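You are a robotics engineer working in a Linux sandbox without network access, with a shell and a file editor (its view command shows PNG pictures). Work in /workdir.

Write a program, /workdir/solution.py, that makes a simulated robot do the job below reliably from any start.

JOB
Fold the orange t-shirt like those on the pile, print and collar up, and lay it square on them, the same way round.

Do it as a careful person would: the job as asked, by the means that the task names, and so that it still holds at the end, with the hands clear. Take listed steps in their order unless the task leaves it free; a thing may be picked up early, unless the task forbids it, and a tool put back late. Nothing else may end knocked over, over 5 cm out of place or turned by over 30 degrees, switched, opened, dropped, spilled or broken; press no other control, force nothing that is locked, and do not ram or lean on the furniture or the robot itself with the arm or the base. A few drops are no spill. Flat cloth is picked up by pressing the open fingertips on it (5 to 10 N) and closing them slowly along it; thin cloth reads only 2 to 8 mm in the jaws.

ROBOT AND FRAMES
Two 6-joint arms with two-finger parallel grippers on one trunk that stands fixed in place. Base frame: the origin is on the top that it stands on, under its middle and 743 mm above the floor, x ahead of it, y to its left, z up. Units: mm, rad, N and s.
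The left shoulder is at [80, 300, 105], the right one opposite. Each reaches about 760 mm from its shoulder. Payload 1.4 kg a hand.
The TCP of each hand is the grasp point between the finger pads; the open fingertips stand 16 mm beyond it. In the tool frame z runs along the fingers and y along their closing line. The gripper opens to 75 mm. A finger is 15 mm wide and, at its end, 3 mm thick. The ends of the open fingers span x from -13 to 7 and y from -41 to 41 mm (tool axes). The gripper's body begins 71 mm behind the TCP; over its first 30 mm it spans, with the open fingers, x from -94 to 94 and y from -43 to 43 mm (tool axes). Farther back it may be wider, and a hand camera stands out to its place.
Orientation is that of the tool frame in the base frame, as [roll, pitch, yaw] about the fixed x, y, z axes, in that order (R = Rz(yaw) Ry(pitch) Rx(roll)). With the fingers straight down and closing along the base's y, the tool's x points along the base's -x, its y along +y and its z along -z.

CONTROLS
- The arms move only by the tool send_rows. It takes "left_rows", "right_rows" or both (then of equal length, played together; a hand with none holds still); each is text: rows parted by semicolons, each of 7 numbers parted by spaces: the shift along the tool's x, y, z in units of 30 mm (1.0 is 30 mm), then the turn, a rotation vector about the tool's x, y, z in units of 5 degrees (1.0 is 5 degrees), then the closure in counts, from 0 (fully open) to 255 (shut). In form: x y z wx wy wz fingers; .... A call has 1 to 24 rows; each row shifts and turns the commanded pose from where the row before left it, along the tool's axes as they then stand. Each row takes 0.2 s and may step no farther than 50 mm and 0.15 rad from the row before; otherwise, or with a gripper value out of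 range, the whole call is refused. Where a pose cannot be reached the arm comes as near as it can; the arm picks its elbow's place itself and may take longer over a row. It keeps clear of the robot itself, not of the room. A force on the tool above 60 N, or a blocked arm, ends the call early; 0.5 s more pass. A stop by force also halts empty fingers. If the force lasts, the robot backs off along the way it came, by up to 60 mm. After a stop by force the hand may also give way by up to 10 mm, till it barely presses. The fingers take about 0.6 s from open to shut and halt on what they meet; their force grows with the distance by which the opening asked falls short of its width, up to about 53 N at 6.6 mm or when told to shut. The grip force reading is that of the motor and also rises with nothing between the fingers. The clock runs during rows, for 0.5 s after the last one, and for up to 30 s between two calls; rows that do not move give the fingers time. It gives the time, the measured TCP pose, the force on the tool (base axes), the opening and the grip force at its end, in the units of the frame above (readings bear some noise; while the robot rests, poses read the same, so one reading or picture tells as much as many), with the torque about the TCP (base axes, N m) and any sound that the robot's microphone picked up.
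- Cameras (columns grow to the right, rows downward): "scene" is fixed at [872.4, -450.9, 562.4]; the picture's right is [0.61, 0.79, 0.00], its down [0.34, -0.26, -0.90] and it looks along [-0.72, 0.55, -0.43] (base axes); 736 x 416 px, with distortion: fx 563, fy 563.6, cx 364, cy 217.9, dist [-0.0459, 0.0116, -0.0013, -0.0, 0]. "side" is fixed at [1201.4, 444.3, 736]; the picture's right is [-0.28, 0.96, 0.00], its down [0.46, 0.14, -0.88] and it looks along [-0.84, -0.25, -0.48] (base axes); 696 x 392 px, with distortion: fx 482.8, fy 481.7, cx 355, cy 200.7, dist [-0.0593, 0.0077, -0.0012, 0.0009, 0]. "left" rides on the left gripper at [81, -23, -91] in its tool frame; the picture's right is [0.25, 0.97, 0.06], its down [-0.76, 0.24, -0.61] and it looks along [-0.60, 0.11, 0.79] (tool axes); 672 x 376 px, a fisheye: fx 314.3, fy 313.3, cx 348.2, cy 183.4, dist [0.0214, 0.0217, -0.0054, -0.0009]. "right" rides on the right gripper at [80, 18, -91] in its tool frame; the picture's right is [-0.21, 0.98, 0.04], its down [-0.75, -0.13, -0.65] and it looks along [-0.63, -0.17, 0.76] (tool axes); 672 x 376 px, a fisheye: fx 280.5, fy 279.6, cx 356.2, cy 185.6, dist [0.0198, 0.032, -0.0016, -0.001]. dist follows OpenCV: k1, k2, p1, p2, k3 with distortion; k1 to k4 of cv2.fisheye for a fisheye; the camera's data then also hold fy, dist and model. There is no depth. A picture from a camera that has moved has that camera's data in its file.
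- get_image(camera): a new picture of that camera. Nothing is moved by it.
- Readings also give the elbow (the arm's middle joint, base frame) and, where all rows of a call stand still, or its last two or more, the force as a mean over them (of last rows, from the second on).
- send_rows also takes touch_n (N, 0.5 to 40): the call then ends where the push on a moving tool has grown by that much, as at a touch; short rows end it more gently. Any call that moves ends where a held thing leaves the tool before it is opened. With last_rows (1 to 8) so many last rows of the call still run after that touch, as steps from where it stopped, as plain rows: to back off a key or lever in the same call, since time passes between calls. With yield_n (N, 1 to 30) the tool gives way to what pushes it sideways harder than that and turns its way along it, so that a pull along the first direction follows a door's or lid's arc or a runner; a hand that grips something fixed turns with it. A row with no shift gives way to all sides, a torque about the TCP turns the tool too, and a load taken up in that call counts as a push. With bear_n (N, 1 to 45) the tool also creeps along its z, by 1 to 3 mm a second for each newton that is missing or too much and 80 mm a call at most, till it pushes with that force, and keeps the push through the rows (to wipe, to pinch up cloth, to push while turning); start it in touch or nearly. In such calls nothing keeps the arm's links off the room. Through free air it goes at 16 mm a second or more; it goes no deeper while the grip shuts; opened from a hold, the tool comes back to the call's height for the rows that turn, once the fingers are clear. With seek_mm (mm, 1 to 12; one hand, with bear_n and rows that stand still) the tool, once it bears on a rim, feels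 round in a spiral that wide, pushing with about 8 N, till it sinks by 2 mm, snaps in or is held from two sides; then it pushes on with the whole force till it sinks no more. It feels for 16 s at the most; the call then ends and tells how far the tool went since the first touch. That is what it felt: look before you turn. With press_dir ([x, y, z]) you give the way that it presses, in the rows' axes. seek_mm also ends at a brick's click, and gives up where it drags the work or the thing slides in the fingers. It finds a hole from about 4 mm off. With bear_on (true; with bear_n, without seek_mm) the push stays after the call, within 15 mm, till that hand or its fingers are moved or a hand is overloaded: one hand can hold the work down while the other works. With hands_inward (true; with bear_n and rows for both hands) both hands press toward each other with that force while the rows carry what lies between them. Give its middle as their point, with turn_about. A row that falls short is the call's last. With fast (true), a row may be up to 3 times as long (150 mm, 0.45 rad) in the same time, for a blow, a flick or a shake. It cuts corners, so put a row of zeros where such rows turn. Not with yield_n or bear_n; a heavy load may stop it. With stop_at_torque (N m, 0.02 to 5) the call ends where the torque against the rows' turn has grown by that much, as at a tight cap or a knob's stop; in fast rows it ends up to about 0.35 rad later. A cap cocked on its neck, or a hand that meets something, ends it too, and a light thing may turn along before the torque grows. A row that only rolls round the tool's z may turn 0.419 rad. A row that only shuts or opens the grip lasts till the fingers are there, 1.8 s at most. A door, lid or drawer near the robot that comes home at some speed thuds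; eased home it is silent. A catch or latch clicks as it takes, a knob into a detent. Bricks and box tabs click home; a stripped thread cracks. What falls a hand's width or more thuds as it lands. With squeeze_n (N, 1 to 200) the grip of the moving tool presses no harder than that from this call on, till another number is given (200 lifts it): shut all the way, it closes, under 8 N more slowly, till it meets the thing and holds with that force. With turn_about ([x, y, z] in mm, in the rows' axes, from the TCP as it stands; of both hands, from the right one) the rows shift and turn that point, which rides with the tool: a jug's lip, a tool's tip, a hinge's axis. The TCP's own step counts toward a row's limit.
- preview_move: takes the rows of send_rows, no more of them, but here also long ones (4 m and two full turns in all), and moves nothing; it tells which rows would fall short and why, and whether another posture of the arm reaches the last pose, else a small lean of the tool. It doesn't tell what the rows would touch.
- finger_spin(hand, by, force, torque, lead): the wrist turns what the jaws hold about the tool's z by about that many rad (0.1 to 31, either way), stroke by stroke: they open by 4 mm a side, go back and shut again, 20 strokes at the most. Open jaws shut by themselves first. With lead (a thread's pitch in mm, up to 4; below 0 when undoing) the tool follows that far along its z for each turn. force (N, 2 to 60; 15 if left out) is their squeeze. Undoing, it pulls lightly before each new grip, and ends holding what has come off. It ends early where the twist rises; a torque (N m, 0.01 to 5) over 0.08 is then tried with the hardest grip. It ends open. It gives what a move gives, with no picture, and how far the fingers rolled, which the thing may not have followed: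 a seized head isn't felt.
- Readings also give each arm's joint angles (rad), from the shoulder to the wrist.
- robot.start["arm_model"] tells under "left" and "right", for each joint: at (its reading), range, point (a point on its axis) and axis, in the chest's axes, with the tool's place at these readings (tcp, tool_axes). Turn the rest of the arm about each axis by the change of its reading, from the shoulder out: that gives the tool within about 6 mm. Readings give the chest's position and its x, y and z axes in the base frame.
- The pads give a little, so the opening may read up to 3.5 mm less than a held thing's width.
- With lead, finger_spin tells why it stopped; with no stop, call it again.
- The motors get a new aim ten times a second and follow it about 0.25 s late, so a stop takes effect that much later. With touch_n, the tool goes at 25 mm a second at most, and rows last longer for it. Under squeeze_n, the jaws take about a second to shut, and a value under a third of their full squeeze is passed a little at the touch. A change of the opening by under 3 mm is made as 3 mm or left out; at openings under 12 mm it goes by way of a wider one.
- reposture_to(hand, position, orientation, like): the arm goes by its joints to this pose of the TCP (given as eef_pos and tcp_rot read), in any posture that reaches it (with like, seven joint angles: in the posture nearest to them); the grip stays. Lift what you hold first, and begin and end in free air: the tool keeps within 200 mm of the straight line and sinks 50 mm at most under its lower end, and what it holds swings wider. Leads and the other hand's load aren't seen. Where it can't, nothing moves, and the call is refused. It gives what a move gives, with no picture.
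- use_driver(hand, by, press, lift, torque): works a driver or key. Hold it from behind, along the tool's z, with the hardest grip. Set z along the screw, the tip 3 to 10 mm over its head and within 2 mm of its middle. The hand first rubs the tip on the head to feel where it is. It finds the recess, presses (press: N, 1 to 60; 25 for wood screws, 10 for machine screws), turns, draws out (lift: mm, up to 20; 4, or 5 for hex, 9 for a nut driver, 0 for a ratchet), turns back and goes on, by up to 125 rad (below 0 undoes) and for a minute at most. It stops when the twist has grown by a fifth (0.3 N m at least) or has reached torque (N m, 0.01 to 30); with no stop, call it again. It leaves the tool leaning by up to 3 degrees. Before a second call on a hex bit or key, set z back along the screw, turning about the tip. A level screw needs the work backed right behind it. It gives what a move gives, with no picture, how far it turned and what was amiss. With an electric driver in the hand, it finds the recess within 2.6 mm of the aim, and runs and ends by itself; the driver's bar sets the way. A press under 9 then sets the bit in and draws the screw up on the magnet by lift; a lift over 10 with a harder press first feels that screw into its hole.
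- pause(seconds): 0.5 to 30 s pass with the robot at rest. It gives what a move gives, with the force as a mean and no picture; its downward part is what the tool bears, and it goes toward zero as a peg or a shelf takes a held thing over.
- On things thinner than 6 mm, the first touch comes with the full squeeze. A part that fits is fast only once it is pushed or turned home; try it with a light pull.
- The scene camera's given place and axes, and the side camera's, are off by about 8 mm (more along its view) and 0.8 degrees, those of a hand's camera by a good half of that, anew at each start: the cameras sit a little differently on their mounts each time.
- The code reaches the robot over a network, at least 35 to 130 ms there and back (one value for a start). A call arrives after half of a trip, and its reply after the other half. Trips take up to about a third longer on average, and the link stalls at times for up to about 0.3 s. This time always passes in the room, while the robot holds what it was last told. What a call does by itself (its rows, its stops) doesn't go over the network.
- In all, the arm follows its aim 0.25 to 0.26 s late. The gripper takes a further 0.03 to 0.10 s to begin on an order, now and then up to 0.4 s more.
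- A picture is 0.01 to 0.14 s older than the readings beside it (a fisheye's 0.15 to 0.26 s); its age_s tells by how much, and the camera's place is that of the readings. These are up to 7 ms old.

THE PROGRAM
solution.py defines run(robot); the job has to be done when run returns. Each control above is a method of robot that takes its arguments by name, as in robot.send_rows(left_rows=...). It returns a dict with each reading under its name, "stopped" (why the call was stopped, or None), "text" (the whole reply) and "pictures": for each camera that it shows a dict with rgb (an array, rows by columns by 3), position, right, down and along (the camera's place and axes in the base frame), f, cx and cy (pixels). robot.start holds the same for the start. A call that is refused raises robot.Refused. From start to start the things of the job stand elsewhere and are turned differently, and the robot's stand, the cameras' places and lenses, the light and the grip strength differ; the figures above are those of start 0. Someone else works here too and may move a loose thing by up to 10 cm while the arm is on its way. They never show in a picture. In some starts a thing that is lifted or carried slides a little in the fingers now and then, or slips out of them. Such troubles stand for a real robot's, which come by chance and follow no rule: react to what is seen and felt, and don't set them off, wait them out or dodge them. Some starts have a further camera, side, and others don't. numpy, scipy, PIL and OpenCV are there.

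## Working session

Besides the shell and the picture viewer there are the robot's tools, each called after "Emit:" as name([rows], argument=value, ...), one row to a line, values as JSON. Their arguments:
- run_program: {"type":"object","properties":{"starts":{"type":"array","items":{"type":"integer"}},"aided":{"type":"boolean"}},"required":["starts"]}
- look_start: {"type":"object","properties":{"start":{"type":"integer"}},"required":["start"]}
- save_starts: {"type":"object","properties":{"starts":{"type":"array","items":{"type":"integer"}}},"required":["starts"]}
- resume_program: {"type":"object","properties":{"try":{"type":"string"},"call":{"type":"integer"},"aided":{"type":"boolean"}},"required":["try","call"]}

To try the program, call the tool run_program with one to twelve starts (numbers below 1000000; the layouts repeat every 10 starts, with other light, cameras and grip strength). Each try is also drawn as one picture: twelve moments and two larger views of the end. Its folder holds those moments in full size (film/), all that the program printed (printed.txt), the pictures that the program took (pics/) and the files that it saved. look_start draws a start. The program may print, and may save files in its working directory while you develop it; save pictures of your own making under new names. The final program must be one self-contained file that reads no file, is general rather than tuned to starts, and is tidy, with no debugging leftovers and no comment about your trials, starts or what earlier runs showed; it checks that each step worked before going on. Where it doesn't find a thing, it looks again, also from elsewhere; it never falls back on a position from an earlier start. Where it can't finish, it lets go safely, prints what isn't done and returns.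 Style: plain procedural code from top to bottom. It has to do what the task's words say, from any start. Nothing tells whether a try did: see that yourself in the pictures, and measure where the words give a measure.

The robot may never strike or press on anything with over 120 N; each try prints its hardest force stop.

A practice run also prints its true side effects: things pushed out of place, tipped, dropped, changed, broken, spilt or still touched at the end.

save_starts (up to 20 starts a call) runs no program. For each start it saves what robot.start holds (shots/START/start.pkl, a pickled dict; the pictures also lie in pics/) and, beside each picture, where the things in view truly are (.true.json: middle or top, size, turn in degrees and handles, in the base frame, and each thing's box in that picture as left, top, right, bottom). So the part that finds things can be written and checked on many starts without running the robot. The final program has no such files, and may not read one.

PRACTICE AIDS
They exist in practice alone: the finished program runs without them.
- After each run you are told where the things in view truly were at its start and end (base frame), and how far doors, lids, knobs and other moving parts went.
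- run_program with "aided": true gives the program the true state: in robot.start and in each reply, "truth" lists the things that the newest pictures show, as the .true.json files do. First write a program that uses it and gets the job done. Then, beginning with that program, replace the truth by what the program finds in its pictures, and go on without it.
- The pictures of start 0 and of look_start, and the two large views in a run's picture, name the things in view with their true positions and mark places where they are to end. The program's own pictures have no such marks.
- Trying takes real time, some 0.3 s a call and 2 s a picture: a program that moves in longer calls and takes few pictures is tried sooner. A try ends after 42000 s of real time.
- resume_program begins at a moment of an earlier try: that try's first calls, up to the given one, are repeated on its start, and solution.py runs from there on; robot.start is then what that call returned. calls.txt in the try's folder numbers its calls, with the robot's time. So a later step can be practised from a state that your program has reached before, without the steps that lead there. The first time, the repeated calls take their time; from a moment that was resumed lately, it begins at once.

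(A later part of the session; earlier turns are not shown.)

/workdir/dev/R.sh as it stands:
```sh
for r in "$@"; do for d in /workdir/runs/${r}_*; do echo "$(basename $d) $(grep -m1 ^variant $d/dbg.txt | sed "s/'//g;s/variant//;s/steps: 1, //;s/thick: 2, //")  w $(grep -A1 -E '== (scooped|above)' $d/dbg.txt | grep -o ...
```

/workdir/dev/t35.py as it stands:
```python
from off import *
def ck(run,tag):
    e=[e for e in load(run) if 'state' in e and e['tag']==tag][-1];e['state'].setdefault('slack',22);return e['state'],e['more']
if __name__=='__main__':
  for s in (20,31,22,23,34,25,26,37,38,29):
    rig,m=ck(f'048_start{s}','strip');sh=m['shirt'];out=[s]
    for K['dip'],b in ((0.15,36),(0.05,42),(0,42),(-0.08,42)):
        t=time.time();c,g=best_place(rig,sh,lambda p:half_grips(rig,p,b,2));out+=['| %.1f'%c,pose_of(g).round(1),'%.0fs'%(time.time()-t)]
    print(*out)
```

View /workdir/v/a.jpg

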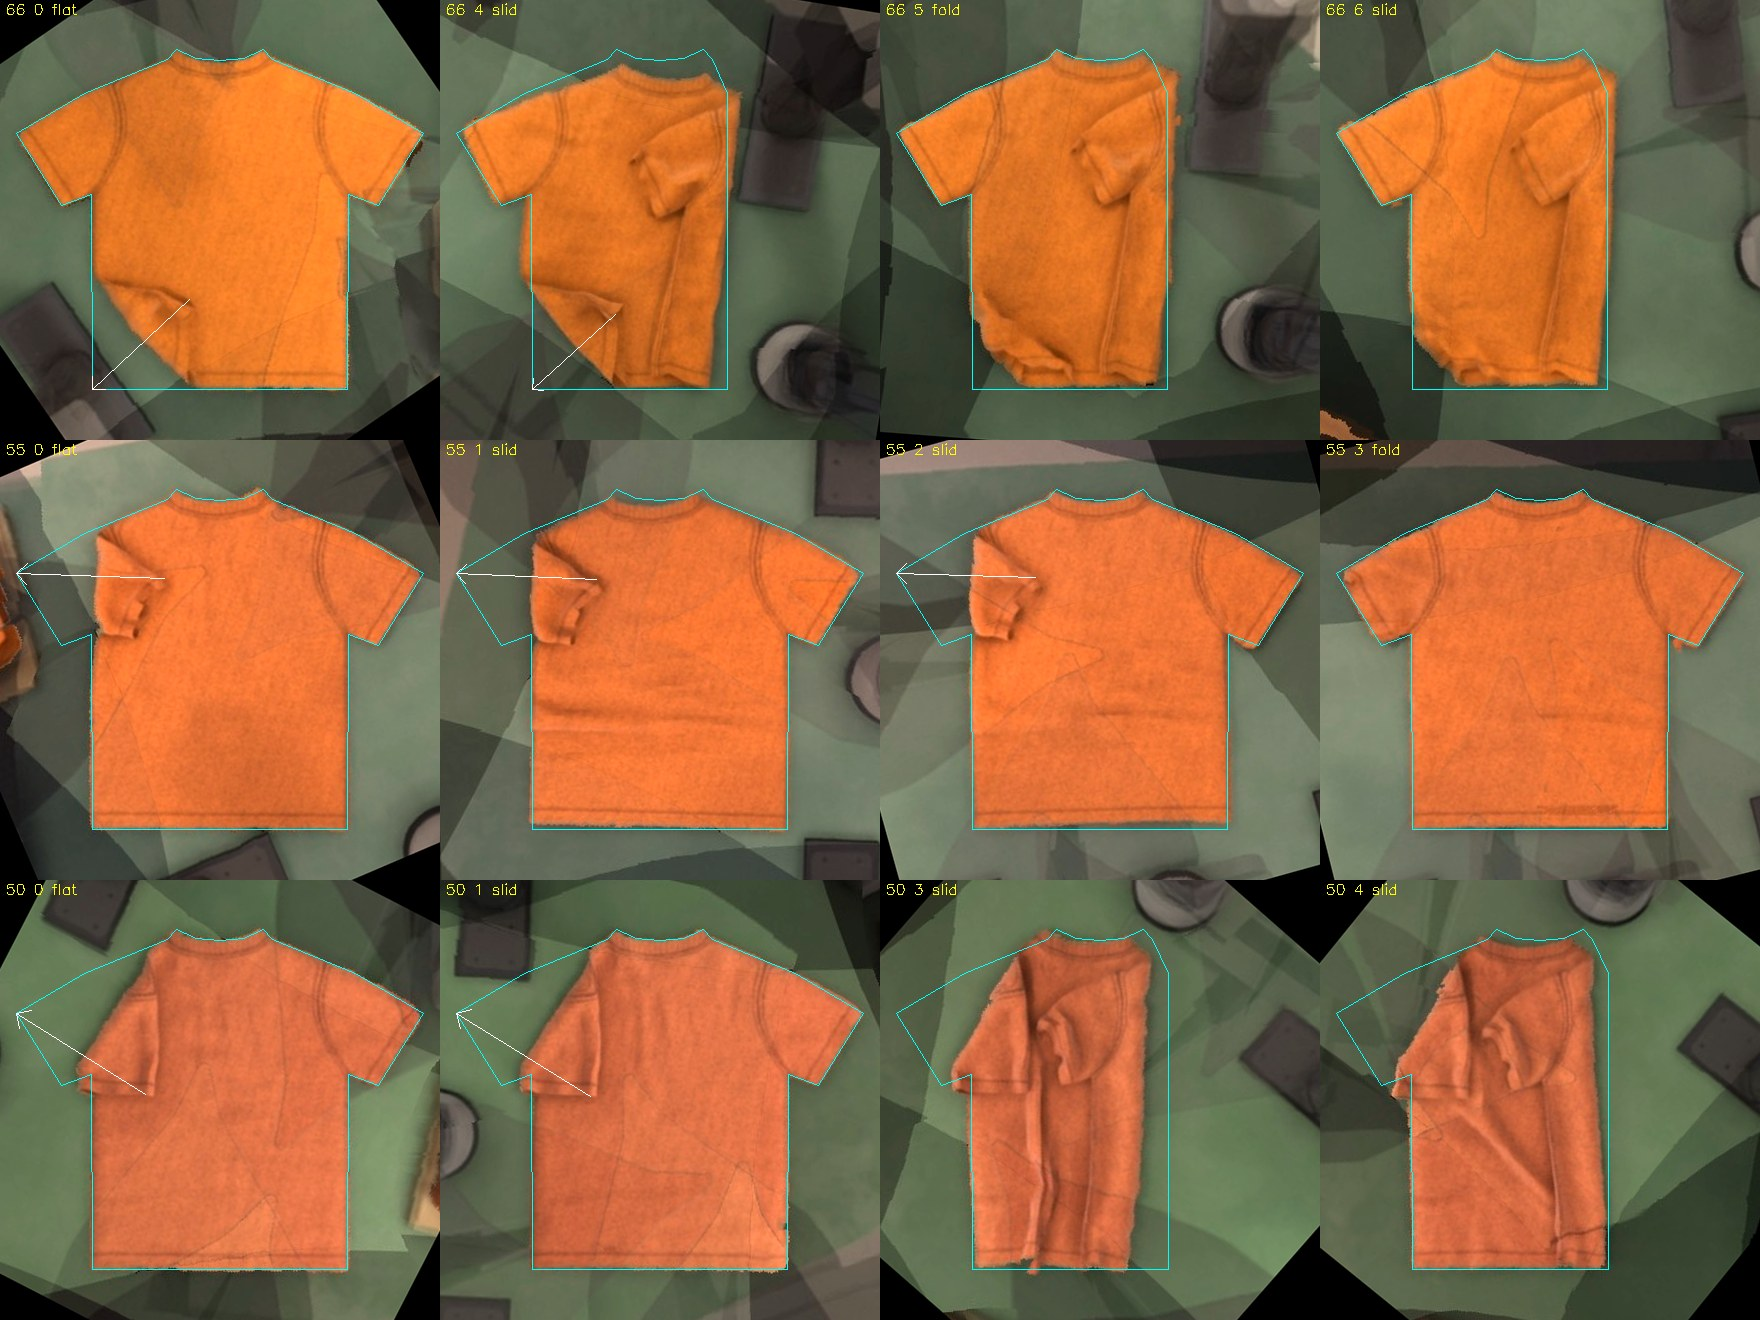

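```bash
cd /workdir/dev && for s in 66 55 65; do echo $s; awk '/^choose/{c=$0} /== pinch/{print substr(c,1,150); getline a; getline b; print a; print b}' ../runs/069_start$s/dbg.txt | sed 's/array//g;s/  */ /g;s/ q \[[^]]*\]//' | grep -v "^==" | head -8; done; cat t46.py; grep -h "^short" ../runs/069_*/dbg.txt | awk '{print $2}' | uniq | sort -n | tr '\n' ' '
```

```text
66
choose 0.0 limit 1.3 ([np.float64(0.0)], {'left': (([460., 39.]), ([ 0.88, 0.48, -0.05]), ([ 0.05, -0.2 , -0.98])), 'right': (([
 left [464.7 44. -3.5] off [14.8 -1.8 25.6] F [1.7, 0.6, 8.2] w 2.2
 right [ 523.5 -208.9 0.1] off [18.3 3.2 24.7] F [1.8, 2.0, 7.1] w 4.0
choose 0.1 limit 1.4 ([np.float64(0.2)], {'left': (([253., -7.]), ([ 0.6 , 0.76, -0.25]), ([-0.15, -0.2 , -0.97]))})
 left [248.4 -12.6 -0.5] off [ -6.5 -13.6 17.3] F [-0.7, -1.4, 6.8] w 3.6
choose 0.0 limit 1.3 ([np.float64(0.0)], {'right': (([ 471., -185.]), ([-0.99, 0.14, 0.05]), ([-0.05, 0.01, -1. ])), 'left': (
 right [ 479.6 -187. -0.8] off [13.2 -4.1 21.7] F [-1.0, -1.5, 6.3] w 2.2
 left [420.9 61.7 -1.3] off [15.5 -4.1 22.3] F [1.2, 0.0, 8.3] w 1.8
55
choose 0.2 limit 1.5 ([np.float64(0.2)], {'left': (([440., 84.]), ([ 0.28, 0.93, -0.25]), ([ 0.12, -0.29, -0.95]))})
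 left [437.6 78.8 -4.6] off [ 9.7 -17.8 23.4] F [-0.2, -1.2, 6.7] w 2.3
choose 0.1 limit 1.4 ([np.float64(0.1)], {'right': (([420., -65.]), ([-0.89, 0.46, 0.05]), ([ 0.14, 0.37, -0.92])), 'left': (([
 right [426.1 -68.5 -1.1] off [23.5 10.4 25.1] F [1.2, -0.4, 9.3] w 2.8
 left [477.9 188.9 -6.9] off [17.3 -7.6 21.1] F [1.4, 0.3, 8.1] w 2.3
choose 0.2 limit 1.5 ([np.float64(0.2)], {'left': (([390., 152.]), ([ 0.87, 0.5 , -0.05]), ([ 0.06, -0.2 , -0.98])), 'right': (([
 left [396.5 156.8 -6.4] off [18. -2.2 16.7] F [1.9, 0.3, 8.6] w 3.2
 right [454.9 -96.8 -4. ] off [16.3 3.7 25.8] F [1.6, 0.7, 8.5] w 2.5
65
choose 0.2 limit 1.5 ([np.float64(0.2)], {'left': (([432., 85.]), ([ 0.33, 0.91, -0.25]), ([ 0.1 , -0.3 , -0.95]))})
 left [431.5 81.7 0.4] off [ 10.6 -16.3 23.1] F [-0.9, -1.2, 6.4] w 3.1
choose 0.1 limit 1.4 ([np.float64(0.1)], {'right': (([420., -62.]), ([-0.88, 0.47, 0.05]), ([ 0.14, 0.37, -0.92])), 'left': (([
 right [424.9 -66.7 -3.7] off [22.8 9. 25.3] F [1.6, -1.4, 8.9] w 2.9
 left [481.2 191.3 -2.6] off [17.9 -6.7 21.7] F [0.6, -0.2, 8.3] w 3.3
choose 0.1 limit 1.4 ([np.float64(0.1)], {'left': (([365., 154.]), ([ 0.78, 0.62, -0.05]), ([ 0.21, -0.33, -0.92])), 'right': (([
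 left [371.3 159.7 -0.5] off [25.3 -6.3 19. ] F [1.0, 1.4, 7.7] w 2.2
 right [464.1 -86.1 -6.7] off [16.9 3. 27.8] F [1.2, 0.4, 8.0] w 2.6
from t35 import *
import re
rows=[]
for run in sys.argv[1:]:
  for d in sorted(glob.glob(f'/workdir/runs/{run}_*')):
    txt=open(d+'/dbg.txt').read().replace('array','').split('\n');cur=None;pend=None;folds=0
    for l in txt:
        m=re.search(r'\((-?\d+),(-?\d+)\) (-?\d+) scale \S+ covered (\S+)',l)
        if m:
            new=np.array([float(v) for v in m.groups()])
            if pend is not None and cur is not None:
                F={'centre':cur[:2],'angle':np.radians(cur[2]),'scale':1};p=local_of(F,pend);p=p[np.argsort(-p[:,0]-.01*p[:,1])]
                rot=(new[2]-cur[2]+180)%360-180
                kind='along' if abs(p[0,1])<15 else 'across' if abs(p[0,0]-p[1,0])<30 else 'lead' if p[0,1]*rot>0 else 'trail'
                rows.append((folds,kind,abs(rot),d.split('/')[-1].replace('_start',':'),local_of(F,new[:2]).round(),round(100*(new[3]-cur[3]))))
            cur=new;pend=None
        if l.startswith('choose') and 'None' not in l:
            pts=np.array([[float(a),float(b)] for a,b in re.findall(r"': \(\(\[ *(-?[\d.]+), *(-?[\d.]+)\]",l)]);lim=float(l.split()[3])
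        if l.startswith('slide 12') and len(pts)==2 and lim in (4,15,60): pend=pts
        if l.startswith('== pinch True'): folds+=1
rows.sort(key=lambda r:r[:3])
for k,g in itertools.groupby(rows,key=lambda r:r[:2]):
    print(k,' '.join('%d°/%d:%d%s'%(r[2],np.linalg.norm(r[4]),r[5],'(%s %s)'%(r[3],r[4]) if r[5]<-3 else '') for r in g))
0 0 0 0 0 0 0 0 0 0 0 0 0 0 0 0 0 0 1 2 2 2 2 2 2 2 2 2 2 2 2 3 3 3 3 3 4 4 4 4 4 4 4 4 4 4 4 4 4 4 4 6 6 6 6 6 6 6 6 6 7 8 8 8 8 8 9 11 11 12 14 16 29 39 
```

```bash
cd /workdir; wc -l src/*.py; cat src/f_fold.py
```

```text
  203 src/a_arm.py
  281 src/b_cam.py
  189 src/c_move.py
  373 src/d_find.py
  228 src/e_grip.py
  239 src/f_fold.py
  181 src/g_stack.py
 1694 total


# ---------------------------------------------------------------- making room for a step

def footing(rig, thing, poses):
    """Costs for a thing that lies beyond the free table at these poses (x, y, angle)."""
    outline = along_outline(thing["outline"] * thing["scale"], 45)
    ahead = np.moveaxis(heading(poses[..., 2, None]), 0, -1)
    xy = poses[..., None, :2] + outline[:, :1] * ahead + outline[:, 1:] * ahead[..., ::-1] * [-1, 1]
    return sum(((np.minimum(sample(PLAN, rig[layer], xy, -50) - 10, 0) / give) ** 2).sum(-1) for layer, give in (("free", 28), ("clear", 14)))


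def sliding_path(rig, thing, goal):
    """The poses through which a thing is slid to a goal's, bowed out round what is in the way; and the cost of that."""
    t = np.linspace(0, 1, COURSE)[:, None]
    bows = np.array(list(itertools.product(range(-100, 101, 20), range(-100, 101, 20), [0])), float)
    paths = (1 - t) * pose_of(thing) + t * pose_of(goal) + bows[:, None] * (1 - np.abs(2 * t - 1) ** 3)
    costs = footing(rig, thing, paths)
    costs = np.maximum(costs - np.minimum.accumulate(costs, 1) - costs[:, -1:], 0).mean(1) + (bows ** 2).sum(1) / 130 ** 2
    return paths[costs.argmin()], costs.min()


def best_place(rig, thing, grips_at):
    """Where the thing should be slid so that the grips that grips_at gives for it are easy: the cost, and the thing there."""
    here = pose_of(thing)
    steps = np.stack(np.meshgrid(np.arange(-15, 16), np.arange(-22, 23), np.arange(-18, 19)), -1).reshape(-1, 3)
    moves = steps * [20, 20, np.pi / 18]
    inside = sample(PLAN, rig["free"], here[:2] + moves[:, :2]) > 0.4 * np.ptp(thing["outline"][[0, -1], 1])
    steps, moves = steps[inside], moves[inside]
    effort = np.linalg.norm(moves / [700, 700, 2.2], axis=1) + 0.4 * moves.any(1) + footing(rig, thing, here + moves)
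    steps, moves, effort = (a[effort < 15] for a in (steps, moves, effort))
    costs = {}

    def cost_at(k):
        if k not in costs:
            goal = moved(thing, here + moves[k])
            plans = plan_grips(rig, grips_at(goal), 8)
            costs[k] = effort[k] + plans[0][0]
            if costs[k] == min(costs.values()):
                costs[k] = effort[k] + sliding_path(rig, thing, goal)[1] + next(workable(rig, plans[:4], np.inf), [plans[0][0] + 10])[0]
        return costs[k]

    left, least = effort.copy(), 50.0
    while len(left) and left.min() < least and len(costs) < 700:
        k = left.argmin()
        least = min(least, cost_at(k))
        left[np.abs(steps - steps[k]).sum(1) <= (2 if costs[k] < 15 else 4)] = np.inf
    for _ in range(3):
        for best in sorted(costs, key=costs.get)[:2]:
            for k in np.flatnonzero((np.abs(steps - steps[best]).sum(1) == 1) & (effort < costs[best])):
                cost_at(k)
    if not costs:
        return np.inf, thing
    best = min(costs, key=costs.get)
    return costs[best], moved(thing, here + moves[best])


def shift(rig, thing, goal):
    """Slides the thing toward a goal, as far as the arms reach in one go. Returns it where it should lie then.

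    A shirt rumples least when it is turned by the two corners that go ahead.
    """
    path = sliding_path(rig, thing, goal)[0]
    presses = [(0.0, [(0, 0)])]
    if "sides" in thing:
        right, left = np.clip(thing["sides"], -135, 135) + [35, -35]
        swing = (path[-1, 2] - path[0, 2]) * max(left - right - 90, 0) / 55
        presses = [(abs(swing), [(110, 0), (-110, 0)]), (max(swing, 0), [(105, right), (-120, left)]), (max(-swing, 0), [(105, left), (-120, right)])]
    t = np.linspace(0, 1, COURSE)
    for share, limit in ((1, 3), (0.6, 3), (1, 15), (0.6, 15), (0.35, 60)):
        poses = np.column_stack([np.interp(share * t, t, values) for values in path.T])
        move = poses[-1] - poses[0]
        ahead = poses + np.outer(t, np.r_[8 * unit(move[:2]), np.clip(move[2] / 3, -0.12, 0.12)])
        plans = [(cost + share * risk, plan) for risk, points in presses for cost, plan in plan_grips(
            rig, [slide_grip(rig, [spot(moved(thing, pose), at) for pose in ahead], ahead[:, 2], 90 - 15 * len(points)) for at in points])]
        plan = choose(rig, sorted(plans, key=lambda plan: plan[0]), limit)
        if plan:
            return moved(thing, poses[slide(rig, plan)])
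    return thing


def inner_points(cloth, points):
    """The nearest places to these that lie well inside a shirt's cloth."""
    inner = OWN["xy"][depth_in(cloth, OWN["step"]) > 30]
    return inner[np.linalg.norm(inner - np.asarray(points)[:, None], axis=2).argmin(1)]


def stretch_grips(rig, shirt):
    """By how much two corners of the shirt have come nearer than they were at first, and the presses that draw them apart."""
    right, left = np.array(shirt["sides"]) + [35, -35]
    corners = inner_points(rig["shape"], [[along, np.clip(side * across, right, left)] for along, across in CORNERS for side in (-1, 1)])
    found = inner_points(shirt["cloth"], corners)
    spans = np.linalg.norm(found - found[:, None], axis=2)
    short = (np.linalg.norm(corners - corners[:, None], axis=2) - spans) * (spans > 170)
    a, b = np.unravel_index(short.argmax(), short.shape)
    strokes = [np.linspace(found[k], corners[k] + 8 * unit(found[k] - found[other]), COURSE) for k, other in ((a, b), (b, a))]
    return short.max(), [slide_grip(rig, spot(shirt, stroke), np.zeros(COURSE), 30) for stroke in strokes]


def smooth(rig, shirt):
    """Draws rumples out of the shirt, for as long as that helps. Returns the shirt as it lies then."""
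    for _ in range(5):
        short, grips = stretch_grips(rig, shirt)
        plan = choose(rig, plan_grips(rig, grips), 40) if short > rig["slack"] else None
        if not plan:
            break
        slide(rig, plan)
        area, shirt = shirt["cloth"].sum(), see_shirt(rig, shirt)
        if shirt["cloth"].sum() < 1.006 * area:
            rig["slack"] = stretch_grips(rig, shirt)[0] + 15
    return shirt


def make_room(rig, thing, grips_at, see):
    """Slides the thing till the grips that grips_at gives for it can be made. Returns the thing and the plan of the grips, if any."""
    for attempt in range(7):
        if not grips_at(thing):
            return thing, None
        plans = plan_grips(rig, grips_at(thing))
        cost, goal = best_place(rig, thing, grips_at)
        plan = choose(rig, plans, cost - footing(rig, thing, pose_of(thing)) + 0.3 + attempt ** 2)
        if plan:
            return thing, plan
        if np.array_equal(pose_of(goal), pose_of(thing)):
            goal = moved(thing, np.r_[thing["centre"] + 25 * heading(2.4 * attempt), thing["angle"]])
        thing = see(rig, shift(rig, thing, goal))
    raise Unfinished("the shirt cannot be brought within reach")


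# ---------------------------------------------------------------- folding

def fold_grip(rig, thing, at, end, landing, opening, dip, arch, leans):
    """A pinch at a point of the thing that is led over in an arc to the point `end`, with the hand leaning ahead more and more."""
    start, end, t = spot(thing, at), spot(thing, end), np.linspace(0, 1, COURSE)
    out = unit(start - end)
    heights = rig["table"] + 1 + arch * np.linalg.norm(start - end) / 2 * np.sin(np.pi * t) + landing * t
    tips = np.c_[(start + end) / 2 + np.outer(np.cos(np.pi * t), start - end) / 2, heights]
    return make_grip(tips, opening, pinch_axes(angle_of(out), (-0.25, 0, 0.25), 8.0, dip), np.outer(t, [*left_of(-out), 0]), out, leans)


def flap_grips(rig, shirt, side):
    """The grip that turns a flap on this side back, if there is one. The sweeping finger stays high, so that it spares the cloth below."""
    if side not in shirt["flaps"]:
        return []
    tip, home = shirt["flaps"][side]
    out = unit(home - tip)
    return [fold_grip(rig, shirt, tip + K["fbite"] * out, home - 0.7 * K["fbite"] * out, 12, K["fbite"] + 16, K["fdip"], 0.6, K["leans"][:3])]


def side_grips(rig, shirt, side, bite=BITE):
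    """The grips at cuff and hem that fold one side (-1 or 1) of the shirt in to the pile's width, as far as it isn't yet."""
    crease = rig["crease"] / shirt["scale"]
    second = abs(shirt["sides"][side < 0]) < 150
    alongs, edges = OWN["xy"][:, 0, 0], (side * OWN["xy"][..., 1] * shirt["cloth"]).max(1)
    out = np.flatnonzero(ndimage.minimum_filter1d(edges, 21) > crease + 28)
    if not len(out):
        return []
    cuff, hem = (out[np.abs(alongs[out] - along).argmin()] for along in (K["cuff"], -174))
    places = [(cuff, K["cuffline"], 18 + 10 * second), (hem, K["hemline"], 18)]
    if alongs[cuff] - alongs[hem] < 120:
        places = [(out[edges[out].argmax()], K["cuffline"], 25)]
    return [fold_grip(rig, shirt, (alongs[k], side * (edges[k] - bite)), (alongs[k], side * (2 * (crease + spare) - edges[k] + bite)),
                      landing, bite + 20, K["sidedip"], K["sidearch"], K["sideleans"]) for k, spare, landing in places]


def half_grips(rig, shirt, bite, thickness):
    """The grips at the shoulders that lay the collar over to the hem."""
    hem = edge_from(shirt, (-120, 0), (-1, 0))[0]
    grips = []
    for across in (-K["across"], K["across"]):
        at = edge_from(shirt, (120, across), (1, 0)) - [bite, 0]
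        end = (hem + SHIRT[:, 0].max() - at[0] + K["short"], across)
        grips.append({**fold_grip(rig, shirt, at, end, K["landing"], min(bite + 22, 75), K["dip"], K["arch"], K["leans"]), "thickness": thickness})
    return grips


def fold(rig, plan):
    """Pinches, leads over and lets go. If the cloth slips out before it is well over, it is led back. Tells whether it went over."""
    over = pinch(rig, plan)
    if over and not all(lead(rig, plan, slice(first, first + 3)) for first in (0, 3, 6)):
        over = False
        lead(rig, plan, slice(progress(rig, plan), None, -1))
    if over and not lead(rig, plan, slice(9, None)):
        lead(rig, plan, slice(progress(rig, plan), None))
    let_go(rig, plan)
    rig["failed"] = [] if over else rig["failed"] + [plan]
    return over


def see_smooth(rig, shirt):
    return smooth(rig, see_shirt(rig, shirt))


def turn_back(rig, shirt, side):
    """Opens out a sleeve or a corner that lies turned over on this side of the shirt. Returns the shirt as it lies then."""
    if side in shirt["flaps"]:
        shirt = make_room(rig, smooth(rig, shirt), lambda placed: side_grips(rig, placed, side), see_smooth)[0]
    for _ in range(3):
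        shirt, plan = make_room(rig, shirt, lambda placed: flap_grips(rig, placed, side), see_smooth)
        if not plan:
            break
        fold(rig, plan)
        shirt = see_smooth(rig, shirt)
    return shirt


def fold_side(rig, shirt, side):
    """Folds one side of the shirt in. Returns the shirt as it lies then."""
    shirt = turn_back(rig, shirt, side)
    for attempt in range(5):
        shirt, plan = make_room(rig, smooth(rig, shirt), lambda placed: side_grips(rig, placed, side, BITE + 4 * attempt), see_smooth)
        if plan and fold(rig, plan):
            shirt["sides"][side > 0] = side * rig["crease"]
        shirt = see_shirt(rig, shirt)
        if not side_grips(rig, shirt, side):
            return shirt
    raise Unfinished("a side of the shirt is not folded in")


def fold_sides(rig, shirt):
    rig["crease"] = rig["pile"]["size"][1] / 2 - 9
    first = min((1, -1), key=lambda side: best_place(rig, shirt, lambda placed: side_grips(rig, placed, side))[0])
    return fold_side(rig, fold_side(rig, shirt, first), -first)


def fold_half(rig, shirt):
    """Lays the shirt's upper half over its lower one, so that print and collar come up. Returns the packet."""
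    for attempt in range(5):
        shirt, plan = make_room(rig, smooth(rig, shirt), lambda placed: half_grips(rig, placed, K["bite"] + 5 * attempt, 2.3 - 0.3 * attempt), see_smooth)
        if fold(rig, plan):
            packet = see_packet(rig, {"centre": spot(shirt, (-100, 0)), "angle": shirt["angle"] + np.pi})
            if packet["print"] > 1000:
                return packet
        shirt = see_shirt(rig, shirt)
    raise Unfinished("the shirt is not folded in half")


K = dict(cuff=78, cuffline=15, hemline=3, sidearch=0.7, sideleans=((1, 0), (0.8, 0.5), (0.6, 2.0)), across=56, bite=42, short=-3, dip=0.05, sidedip=0.05, landing=35, arch=0.8, leans=((0.9, 0), (0.6, 0.15), (0.3, 0.5), (0, 1.5)),
         depth=76, ahead=15, aside=4, retreat=14, thick=3.8, pin=4.0, drag=45, tip=0.3, pinopen=70, tipping=(0.1, 0.65), fbite=32, fdip=-0.25)
```

```bash
cd /workdir; diff src/g_stack.py dev/src_060/g_stack.py; cat dev/src_060/g_stack.py
```

```text
28c28
<     return [(60, 0, 0, 0, K["tip"] / 2), (120, 0, 0, 0, K["tip"]), (hold["hang"] + 105, 0, 0, 0, K["tip"])]
---
>     return [(60, 0, 0, 0, hold["steep"] / 2), (110, 0, 0, 0, hold["steep"]), (hold["hang"] + 105, 0, 0, 0, hold["steep"])]
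33,37c33,35
<     hang, t = hold["hang"], np.linspace(0.95, 0, 7)
<     heights = top + 6 + (hang - 12) * np.sin(t * np.pi / 2)
<     alongs = K["ahead"] + (25 - hang) * (1 - np.cos(t * np.pi / 2)) - K["drag"] * t
<     steeps = np.interp(t, K["tipping"], [hold["steep"], K["tip"]])
<     return [(top + hang + 30, 0, 0, alongs[0] - 5, steeps[0])] + [(height, 0, 0, along, steep) for height, along, steep in zip(heights, alongs, steeps)]
---
>     hang = hold["hang"]
>     arc = [(top + 6 + (hang - 12) * np.sin(t * np.pi / 2), (25 - hang) * (1 - np.cos(t * np.pi / 2)) - K["drag"] * t) for t in np.linspace(0.95, 0, 7)]
>     return [(height, 0, 0, K["ahead"] + along, hold["steep"]) for height, along in [(top + hang + 30, arc[0][1] - 5), *arc]]
67c65
<     stops = [(20, 75, back, 0, 0) for back in (K["depth"] + 25, 40, 0)] + [(height, 0, 0, 0, min(height / 400, 0.3)) for height in (60, 110, 170)]
---
>     stops = [(20, 75, back, 0, 0) for back in (K["depth"] + 25, 40, 0)] + lifting_stops(hold)[:2] + [(170, 0, 0, 0, hold["steep"])]
100c98
<     pin = [(pressing(other, joints_for(rig, other, plan[other]["tips"][0] + height * UP, plan[other]["R"], level=300), force), K["pinopen"])
---
>     pin = [(pressing(other, joints_for(rig, other, plan[other]["tips"][0] + height * UP, plan[other]["R"], level=300), force), 70)


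# ---------------------------------------------------------------- carrying the folded shirt to the pile

SCOOP_TILT = 1.24


def scoop_pose(rig, hold, packet, height, opening=0.0, back=0.0, along=0.0, steep=0.0):
    """Fingertips and tool axes for a hold on the packet's collar end, with the lower finger so high over the table.

    From its place under the packet, that finger stands `back` along itself and `along` the packet; steep tips it forward.
    """
    out = packet["angle"] + hold["skew"]
    R = turn(np.r_[left_of(heading(out)), 0] * SCOOP_TILT) @ tool_axes(out + hold["flip"])
    R = turn(np.r_[left_of(heading(packet["angle"])), 0] * -steep) @ R
    lower = np.r_[spot(packet, hold["at"] + [along, 0]) + back * heading(out), rig["table"] + 3 + height]
    return lower + R[:, 1] * np.sign(R[2, 1]) * opening / 2, R


def scoop_way(rig, hold, packet, stops, force=0.0):
    """A way through stops that each give the arguments of scoop_pose."""
    hand = hold["hand"]
    return [(pressing(hand, joints_for(rig, hand, *scoop_pose(rig, hold, packet, *stop), level=300 * (stop[1] > 0)), force), stop[1]) for stop in stops]


def lifting_stops(hold):
    """The stops that lift the packet by its collar end till it hangs over all that stands on the table."""
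    return [(60, 0, 0, 0, hold["steep"] / 2), (110, 0, 0, 0, hold["steep"]), (hold["hang"] + 105, 0, 0, 0, hold["steep"])]


def laying_stops(hold, top):
    """The stops that trail the hanging fold onto the far end of a place so high, while they lead the collar down in an arc."""
    hang = hold["hang"]
    arc = [(top + 6 + (hang - 12) * np.sin(t * np.pi / 2), (25 - hang) * (1 - np.cos(t * np.pi / 2)) - K["drag"] * t) for t in np.linspace(0.95, 0, 7)]
    return [(height, 0, 0, K["ahead"] + along, hold["steep"]) for height, along in [(top + hang + 30, arc[0][1] - 5), *arc]]


def leaving_stops(hold, top):
    """The stops that open the fingers over a place so high and draw them out."""
    return [(top + height, opening, back, K["ahead"], hold["steep"])
            for height, opening, back in ((4, 25, 0), (1, 50, 0), (0, 60, 10), (0, 60, 35), (2, 60, 60), (8, 60, 80), (16, 60, 95), (80, 60, 95))]


def choose_hold(rig, packet):
    """The hand, and the way in which it takes the packet at its collar end, that suit the pile's place and the table best."""
    cleared = {**rig, "free": depth_in(morph((rig["free"] > 0) | pile_part(rig, PLAN, BOARD_RIM + 15), cv2.MORPH_CLOSE, 4), PLAN["step"])}
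    pile, length = rig["pile"], packet["size"][0]

    def cost(hold):
        stops = laying_stops(hold, pile["top"])[::7] + leaving_stops(hold, pile["top"])[-2:-1]
        q = inverse(hold["hand"], *map(np.array, zip(*(scoop_pose(rig, hold, pile, *stop) for stop in stops))))
        strain = ((overreach(q, 0.03) / [0.15, 0.05, 0.2]) ** 2).sum() + crowding(cleared, arm_balls(hold["hand"], q)).sum()
        return strain + 5 * hold["skew"] ** 2 - 4 * hold["steep"]

    holds = [min(({"hand": hand, "flip": flip, "skew": skew, "steep": steep, "hang": length - K["depth"] * np.cos(skew),
                   "at": np.array([length / 2 - K["depth"] * np.cos(skew), -K["aside"] * np.sin(skew)])}
                  for skew, steep in itertools.product(np.linspace(-0.9, 0.9, 19), (0.3, 0.15))), key=cost)
             for hand, flip in itertools.product(HANDS, (0, np.pi))]
    holds = [hold for hold in holds if cost(hold) < min(map(cost, holds)) + 4]
    return min(holds, key=lambda hold: cost(hold) + 0.5 * best_place(rig, packet, lambda placed: scoop_grips(rig, hold, placed))[0])


def scoop_grips(rig, hold, packet):
    """The grip that slides one finger under the packet and lifts it, and the other hand's, which keeps the packet from sliding off."""
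    stops = [(20, 75, back, 0, 0) for back in (K["depth"] + 25, 40, 0)] + lifting_stops(hold)[:2] + [(170, 0, 0, 0, hold["steep"])]
    tips, axes = zip(*(scoop_pose(rig, hold, packet, *stop) for stop in stops))
    under = make_grip(tips, 75, (axes[0][None], np.zeros(1)), turn_of(axes @ axes[0].T))
    at = np.r_[spot(packet, (30 - packet["size"][0] / 2, 0)), rig["table"] + 8]
    pin = make_grip([at], 70, pinch_axes(packet["angle"] + np.pi / 2, (-0.4, 0, 0.4)))
    return [{**under, "hand": hold["hand"]}, {**pin, "stays": 6}]


def carrying_way(rig, hold, packet):
    """The way that lifts the packet and carries it toward the pile's far end."""
    hand, height = hold["hand"], lifting_stops(hold)[-1][0]
    way = scoop_way(rig, hold, packet, lifting_stops(hold))
    end = scoop_way(rig, hold, rig["pile"], laying_stops(hold, rig["pile"]["top"])[:1])
    for q in np.linspace(way[-1][0], end[0][0], 11)[1:]:
        tip, R = tip_pose(rig, hand, q)
        way.append((joints_for(rig, hand, np.r_[tip[:2], rig["table"] + height], R, q), 0))
    return way


def out_of_way(rig, hand, way):
    """The arm drawn in, and turned so that it stands clear of the other hand's way and of what that hand carries."""
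    passed = arm_balls(OTHER[hand], np.array([q for q, _ in way]))
    passed = np.vstack([*passed, passed[:, -1] + [0, 0, -70, 75]])
    q = np.array([[bearing, shoulder, *PARKED[2:5], rig["joints"][hand][5]] for bearing in np.linspace(-1.3, 1.3, 27) for shoulder in (0, -0.2)])
    balls = arm_balls(hand, q)
    misses = np.minimum([gap(balls, passed) - 60, room_gap(rig, balls), own_gap(balls) - 30], 0)
    return q[((misses ** 2).sum(0) / 400 + 0.3 * q[:, 0] ** 2 - 3 * q[:, 1]).argmin()]


def scoop(rig, hold, packet, plan):
    """Slides one finger under the packet and shuts the other on it. Tells whether the whole packet is held."""
    hand, other, start = hold["hand"], OTHER[hold["hand"]], K["depth"] + 25
    down = scoop_way(rig, hold, packet, [(height, 75, start) for height in (70, 40, 18, 6)])
    pin = [(pressing(other, joints_for(rig, other, plan[other]["tips"][0] + height * UP, plan[other]["R"], level=300), force), 70)
           for height, force in ((100, 0), (50, 0), (15, 0), (0, K["pin"]))]
    under = scoop_way(rig, hold, packet, [(0, 75, back) for back in (start + 0.1, *np.linspace(start, -K["retreat"], 13), 0.1 - K["retreat"], -K["retreat"] / 2, 0.1)], 2.0)
    shut = scoop_way(rig, hold, packet, [(4, 60), (9, 45), (14, 30), (18, 15), (20, 0), (20.1, 0), (20.2, 0)])
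    if approach(rig, {hand: down[0][0], other: pin[0][0]}, {hand: 75, other: 70}) and not disturbed(rig, rig["free"] > 0, 20):
        away = pin[::-1] + lifted_way(rig, other, pin[0][0], out_of_way(rig, other, carrying_way(rig, hold, packet)), 70)
        if all(follow(rig, ways) for ways in ({other: pin}, {hand: down + under}, {other: away}, {hand: shut})) and holding(rig, hand, K["thick"]):
            return True
        follow(rig, {hand: scoop_way(rig, hold, packet, [(10, 75, back) for back in (0, 0.1, start / 2, start)])} if rig["opening"][hand] < 75 else {hand: down[2:3]})
    rig["failed"].append(plan)
    rise(rig, plan)
    return False


def lay(rig, hold, place, top):
    """Lays the packet on a place so high and slides the finger out. Tells whether the hand got down; if not, it keeps its hold."""
    way = scoop_way(rig, hold, place, laying_stops(hold, top))
    if not any(follow(rig, {hold["hand"]: way[first:]}, 0.5) for first in (0, 2, 5)):
        return False
    if not follow(rig, {hold["hand"]: scoop_way(rig, hold, place, leaving_stops(hold, top))}, 0.7):
        follow(rig, {hold["hand"]: scoop_way(rig, hold, place, leaving_stops(hold, top + 20)[4:])}, 0.7)
    return True


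def carry(rig, hold, packet):
    """Carries the packet to the pile and lays it there. If anything is amiss on the way, it is laid back. Tells whether it is on the pile."""
    hand, pile, way = hold["hand"], rig["pile"], carrying_way(rig, hold, packet)
    over = all(follow(rig, {hand: part}, 0.7) and holding(rig, hand, 0.7 * K["thick"]) for part in (way[:1], way[1:3], way[3:]))
    if over and not disturbed(rig, pile_part(rig, PLAN, -10), pile["top"]) and lay(rig, hold, pile, pile["top"]):
        return True
    reached = np.argmin([np.abs(q - rig["joints"][hand]).sum() for q, _ in way])
    follow(rig, {hand: way[max(reached, 2):1:-1]}, 0.7)
    lay(rig, hold, packet, 0.0)
    return False


def stack(rig, packet):
    """Lays the packet on the pile, the same way round as the shirts there."""
    for _ in range(4):
        centre = rig["pile"]["centre"]
        find_pile(rig, look_around(rig, nearer_hand(centre), centre, WIDE_STANDS), packet)
        packet = see_packet(rig, packet)
        hold = choose_hold(rig, packet)
        packet, plan = make_room(rig, packet, lambda placed: scoop_grips(rig, hold, placed), see_packet)
        if scoop(rig, hold, packet, plan) and carry(rig, hold, packet):
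            return
    raise Unfinished("the folded shirt is not on the pile")


def check_pile(rig):
    """Looks whether the pile has grown by a shirt that lies square on it."""
    pile = rig["pile"]
    grown = see_folded(rig, pile["centre"], pile["top"] + 28, 28, pile["angle"])
    if grown is None or grown["top"] < pile["top"] + 12 or grown["print"] < 1000:
        raise Unfinished("the shirt does not lie on the pile with its print up")
    offset = np.abs(local_of(pile, grown["centre"])) + np.abs(grown["size"] - pile["size"]) / 2
    if offset.max() > 25 or abs(wrap(grown["angle"] - pile["angle"])) > 0.25:
        raise Unfinished("the shirt does not lie square on the pile")


# ---------------------------------------------------------------- the job

def withdraw(rig):
    """Lets go of whatever is still held, and parks the arms."""
    holders = [hand for hand in HANDS if rig["opening"][hand] == 0 and holding(rig, hand)]
    if holders:
        let_go(rig, holders)
    travel(rig, {hand: parked(rig, hand) for hand in HANDS})


def run(robot):
    rig = make_rig(robot)
    try:
        shirt = find_things(rig)
        shirt = fold_sides(rig, shirt)
        packet = fold_half(rig, shirt)
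        stack(rig, packet)
        check_pile(rig)
        print("The shirt is folded and lies on the pile.")
    except (Unfinished, robot.Refused) as trouble:
        print("Not done: %s." % trouble)
    withdraw(rig)
```

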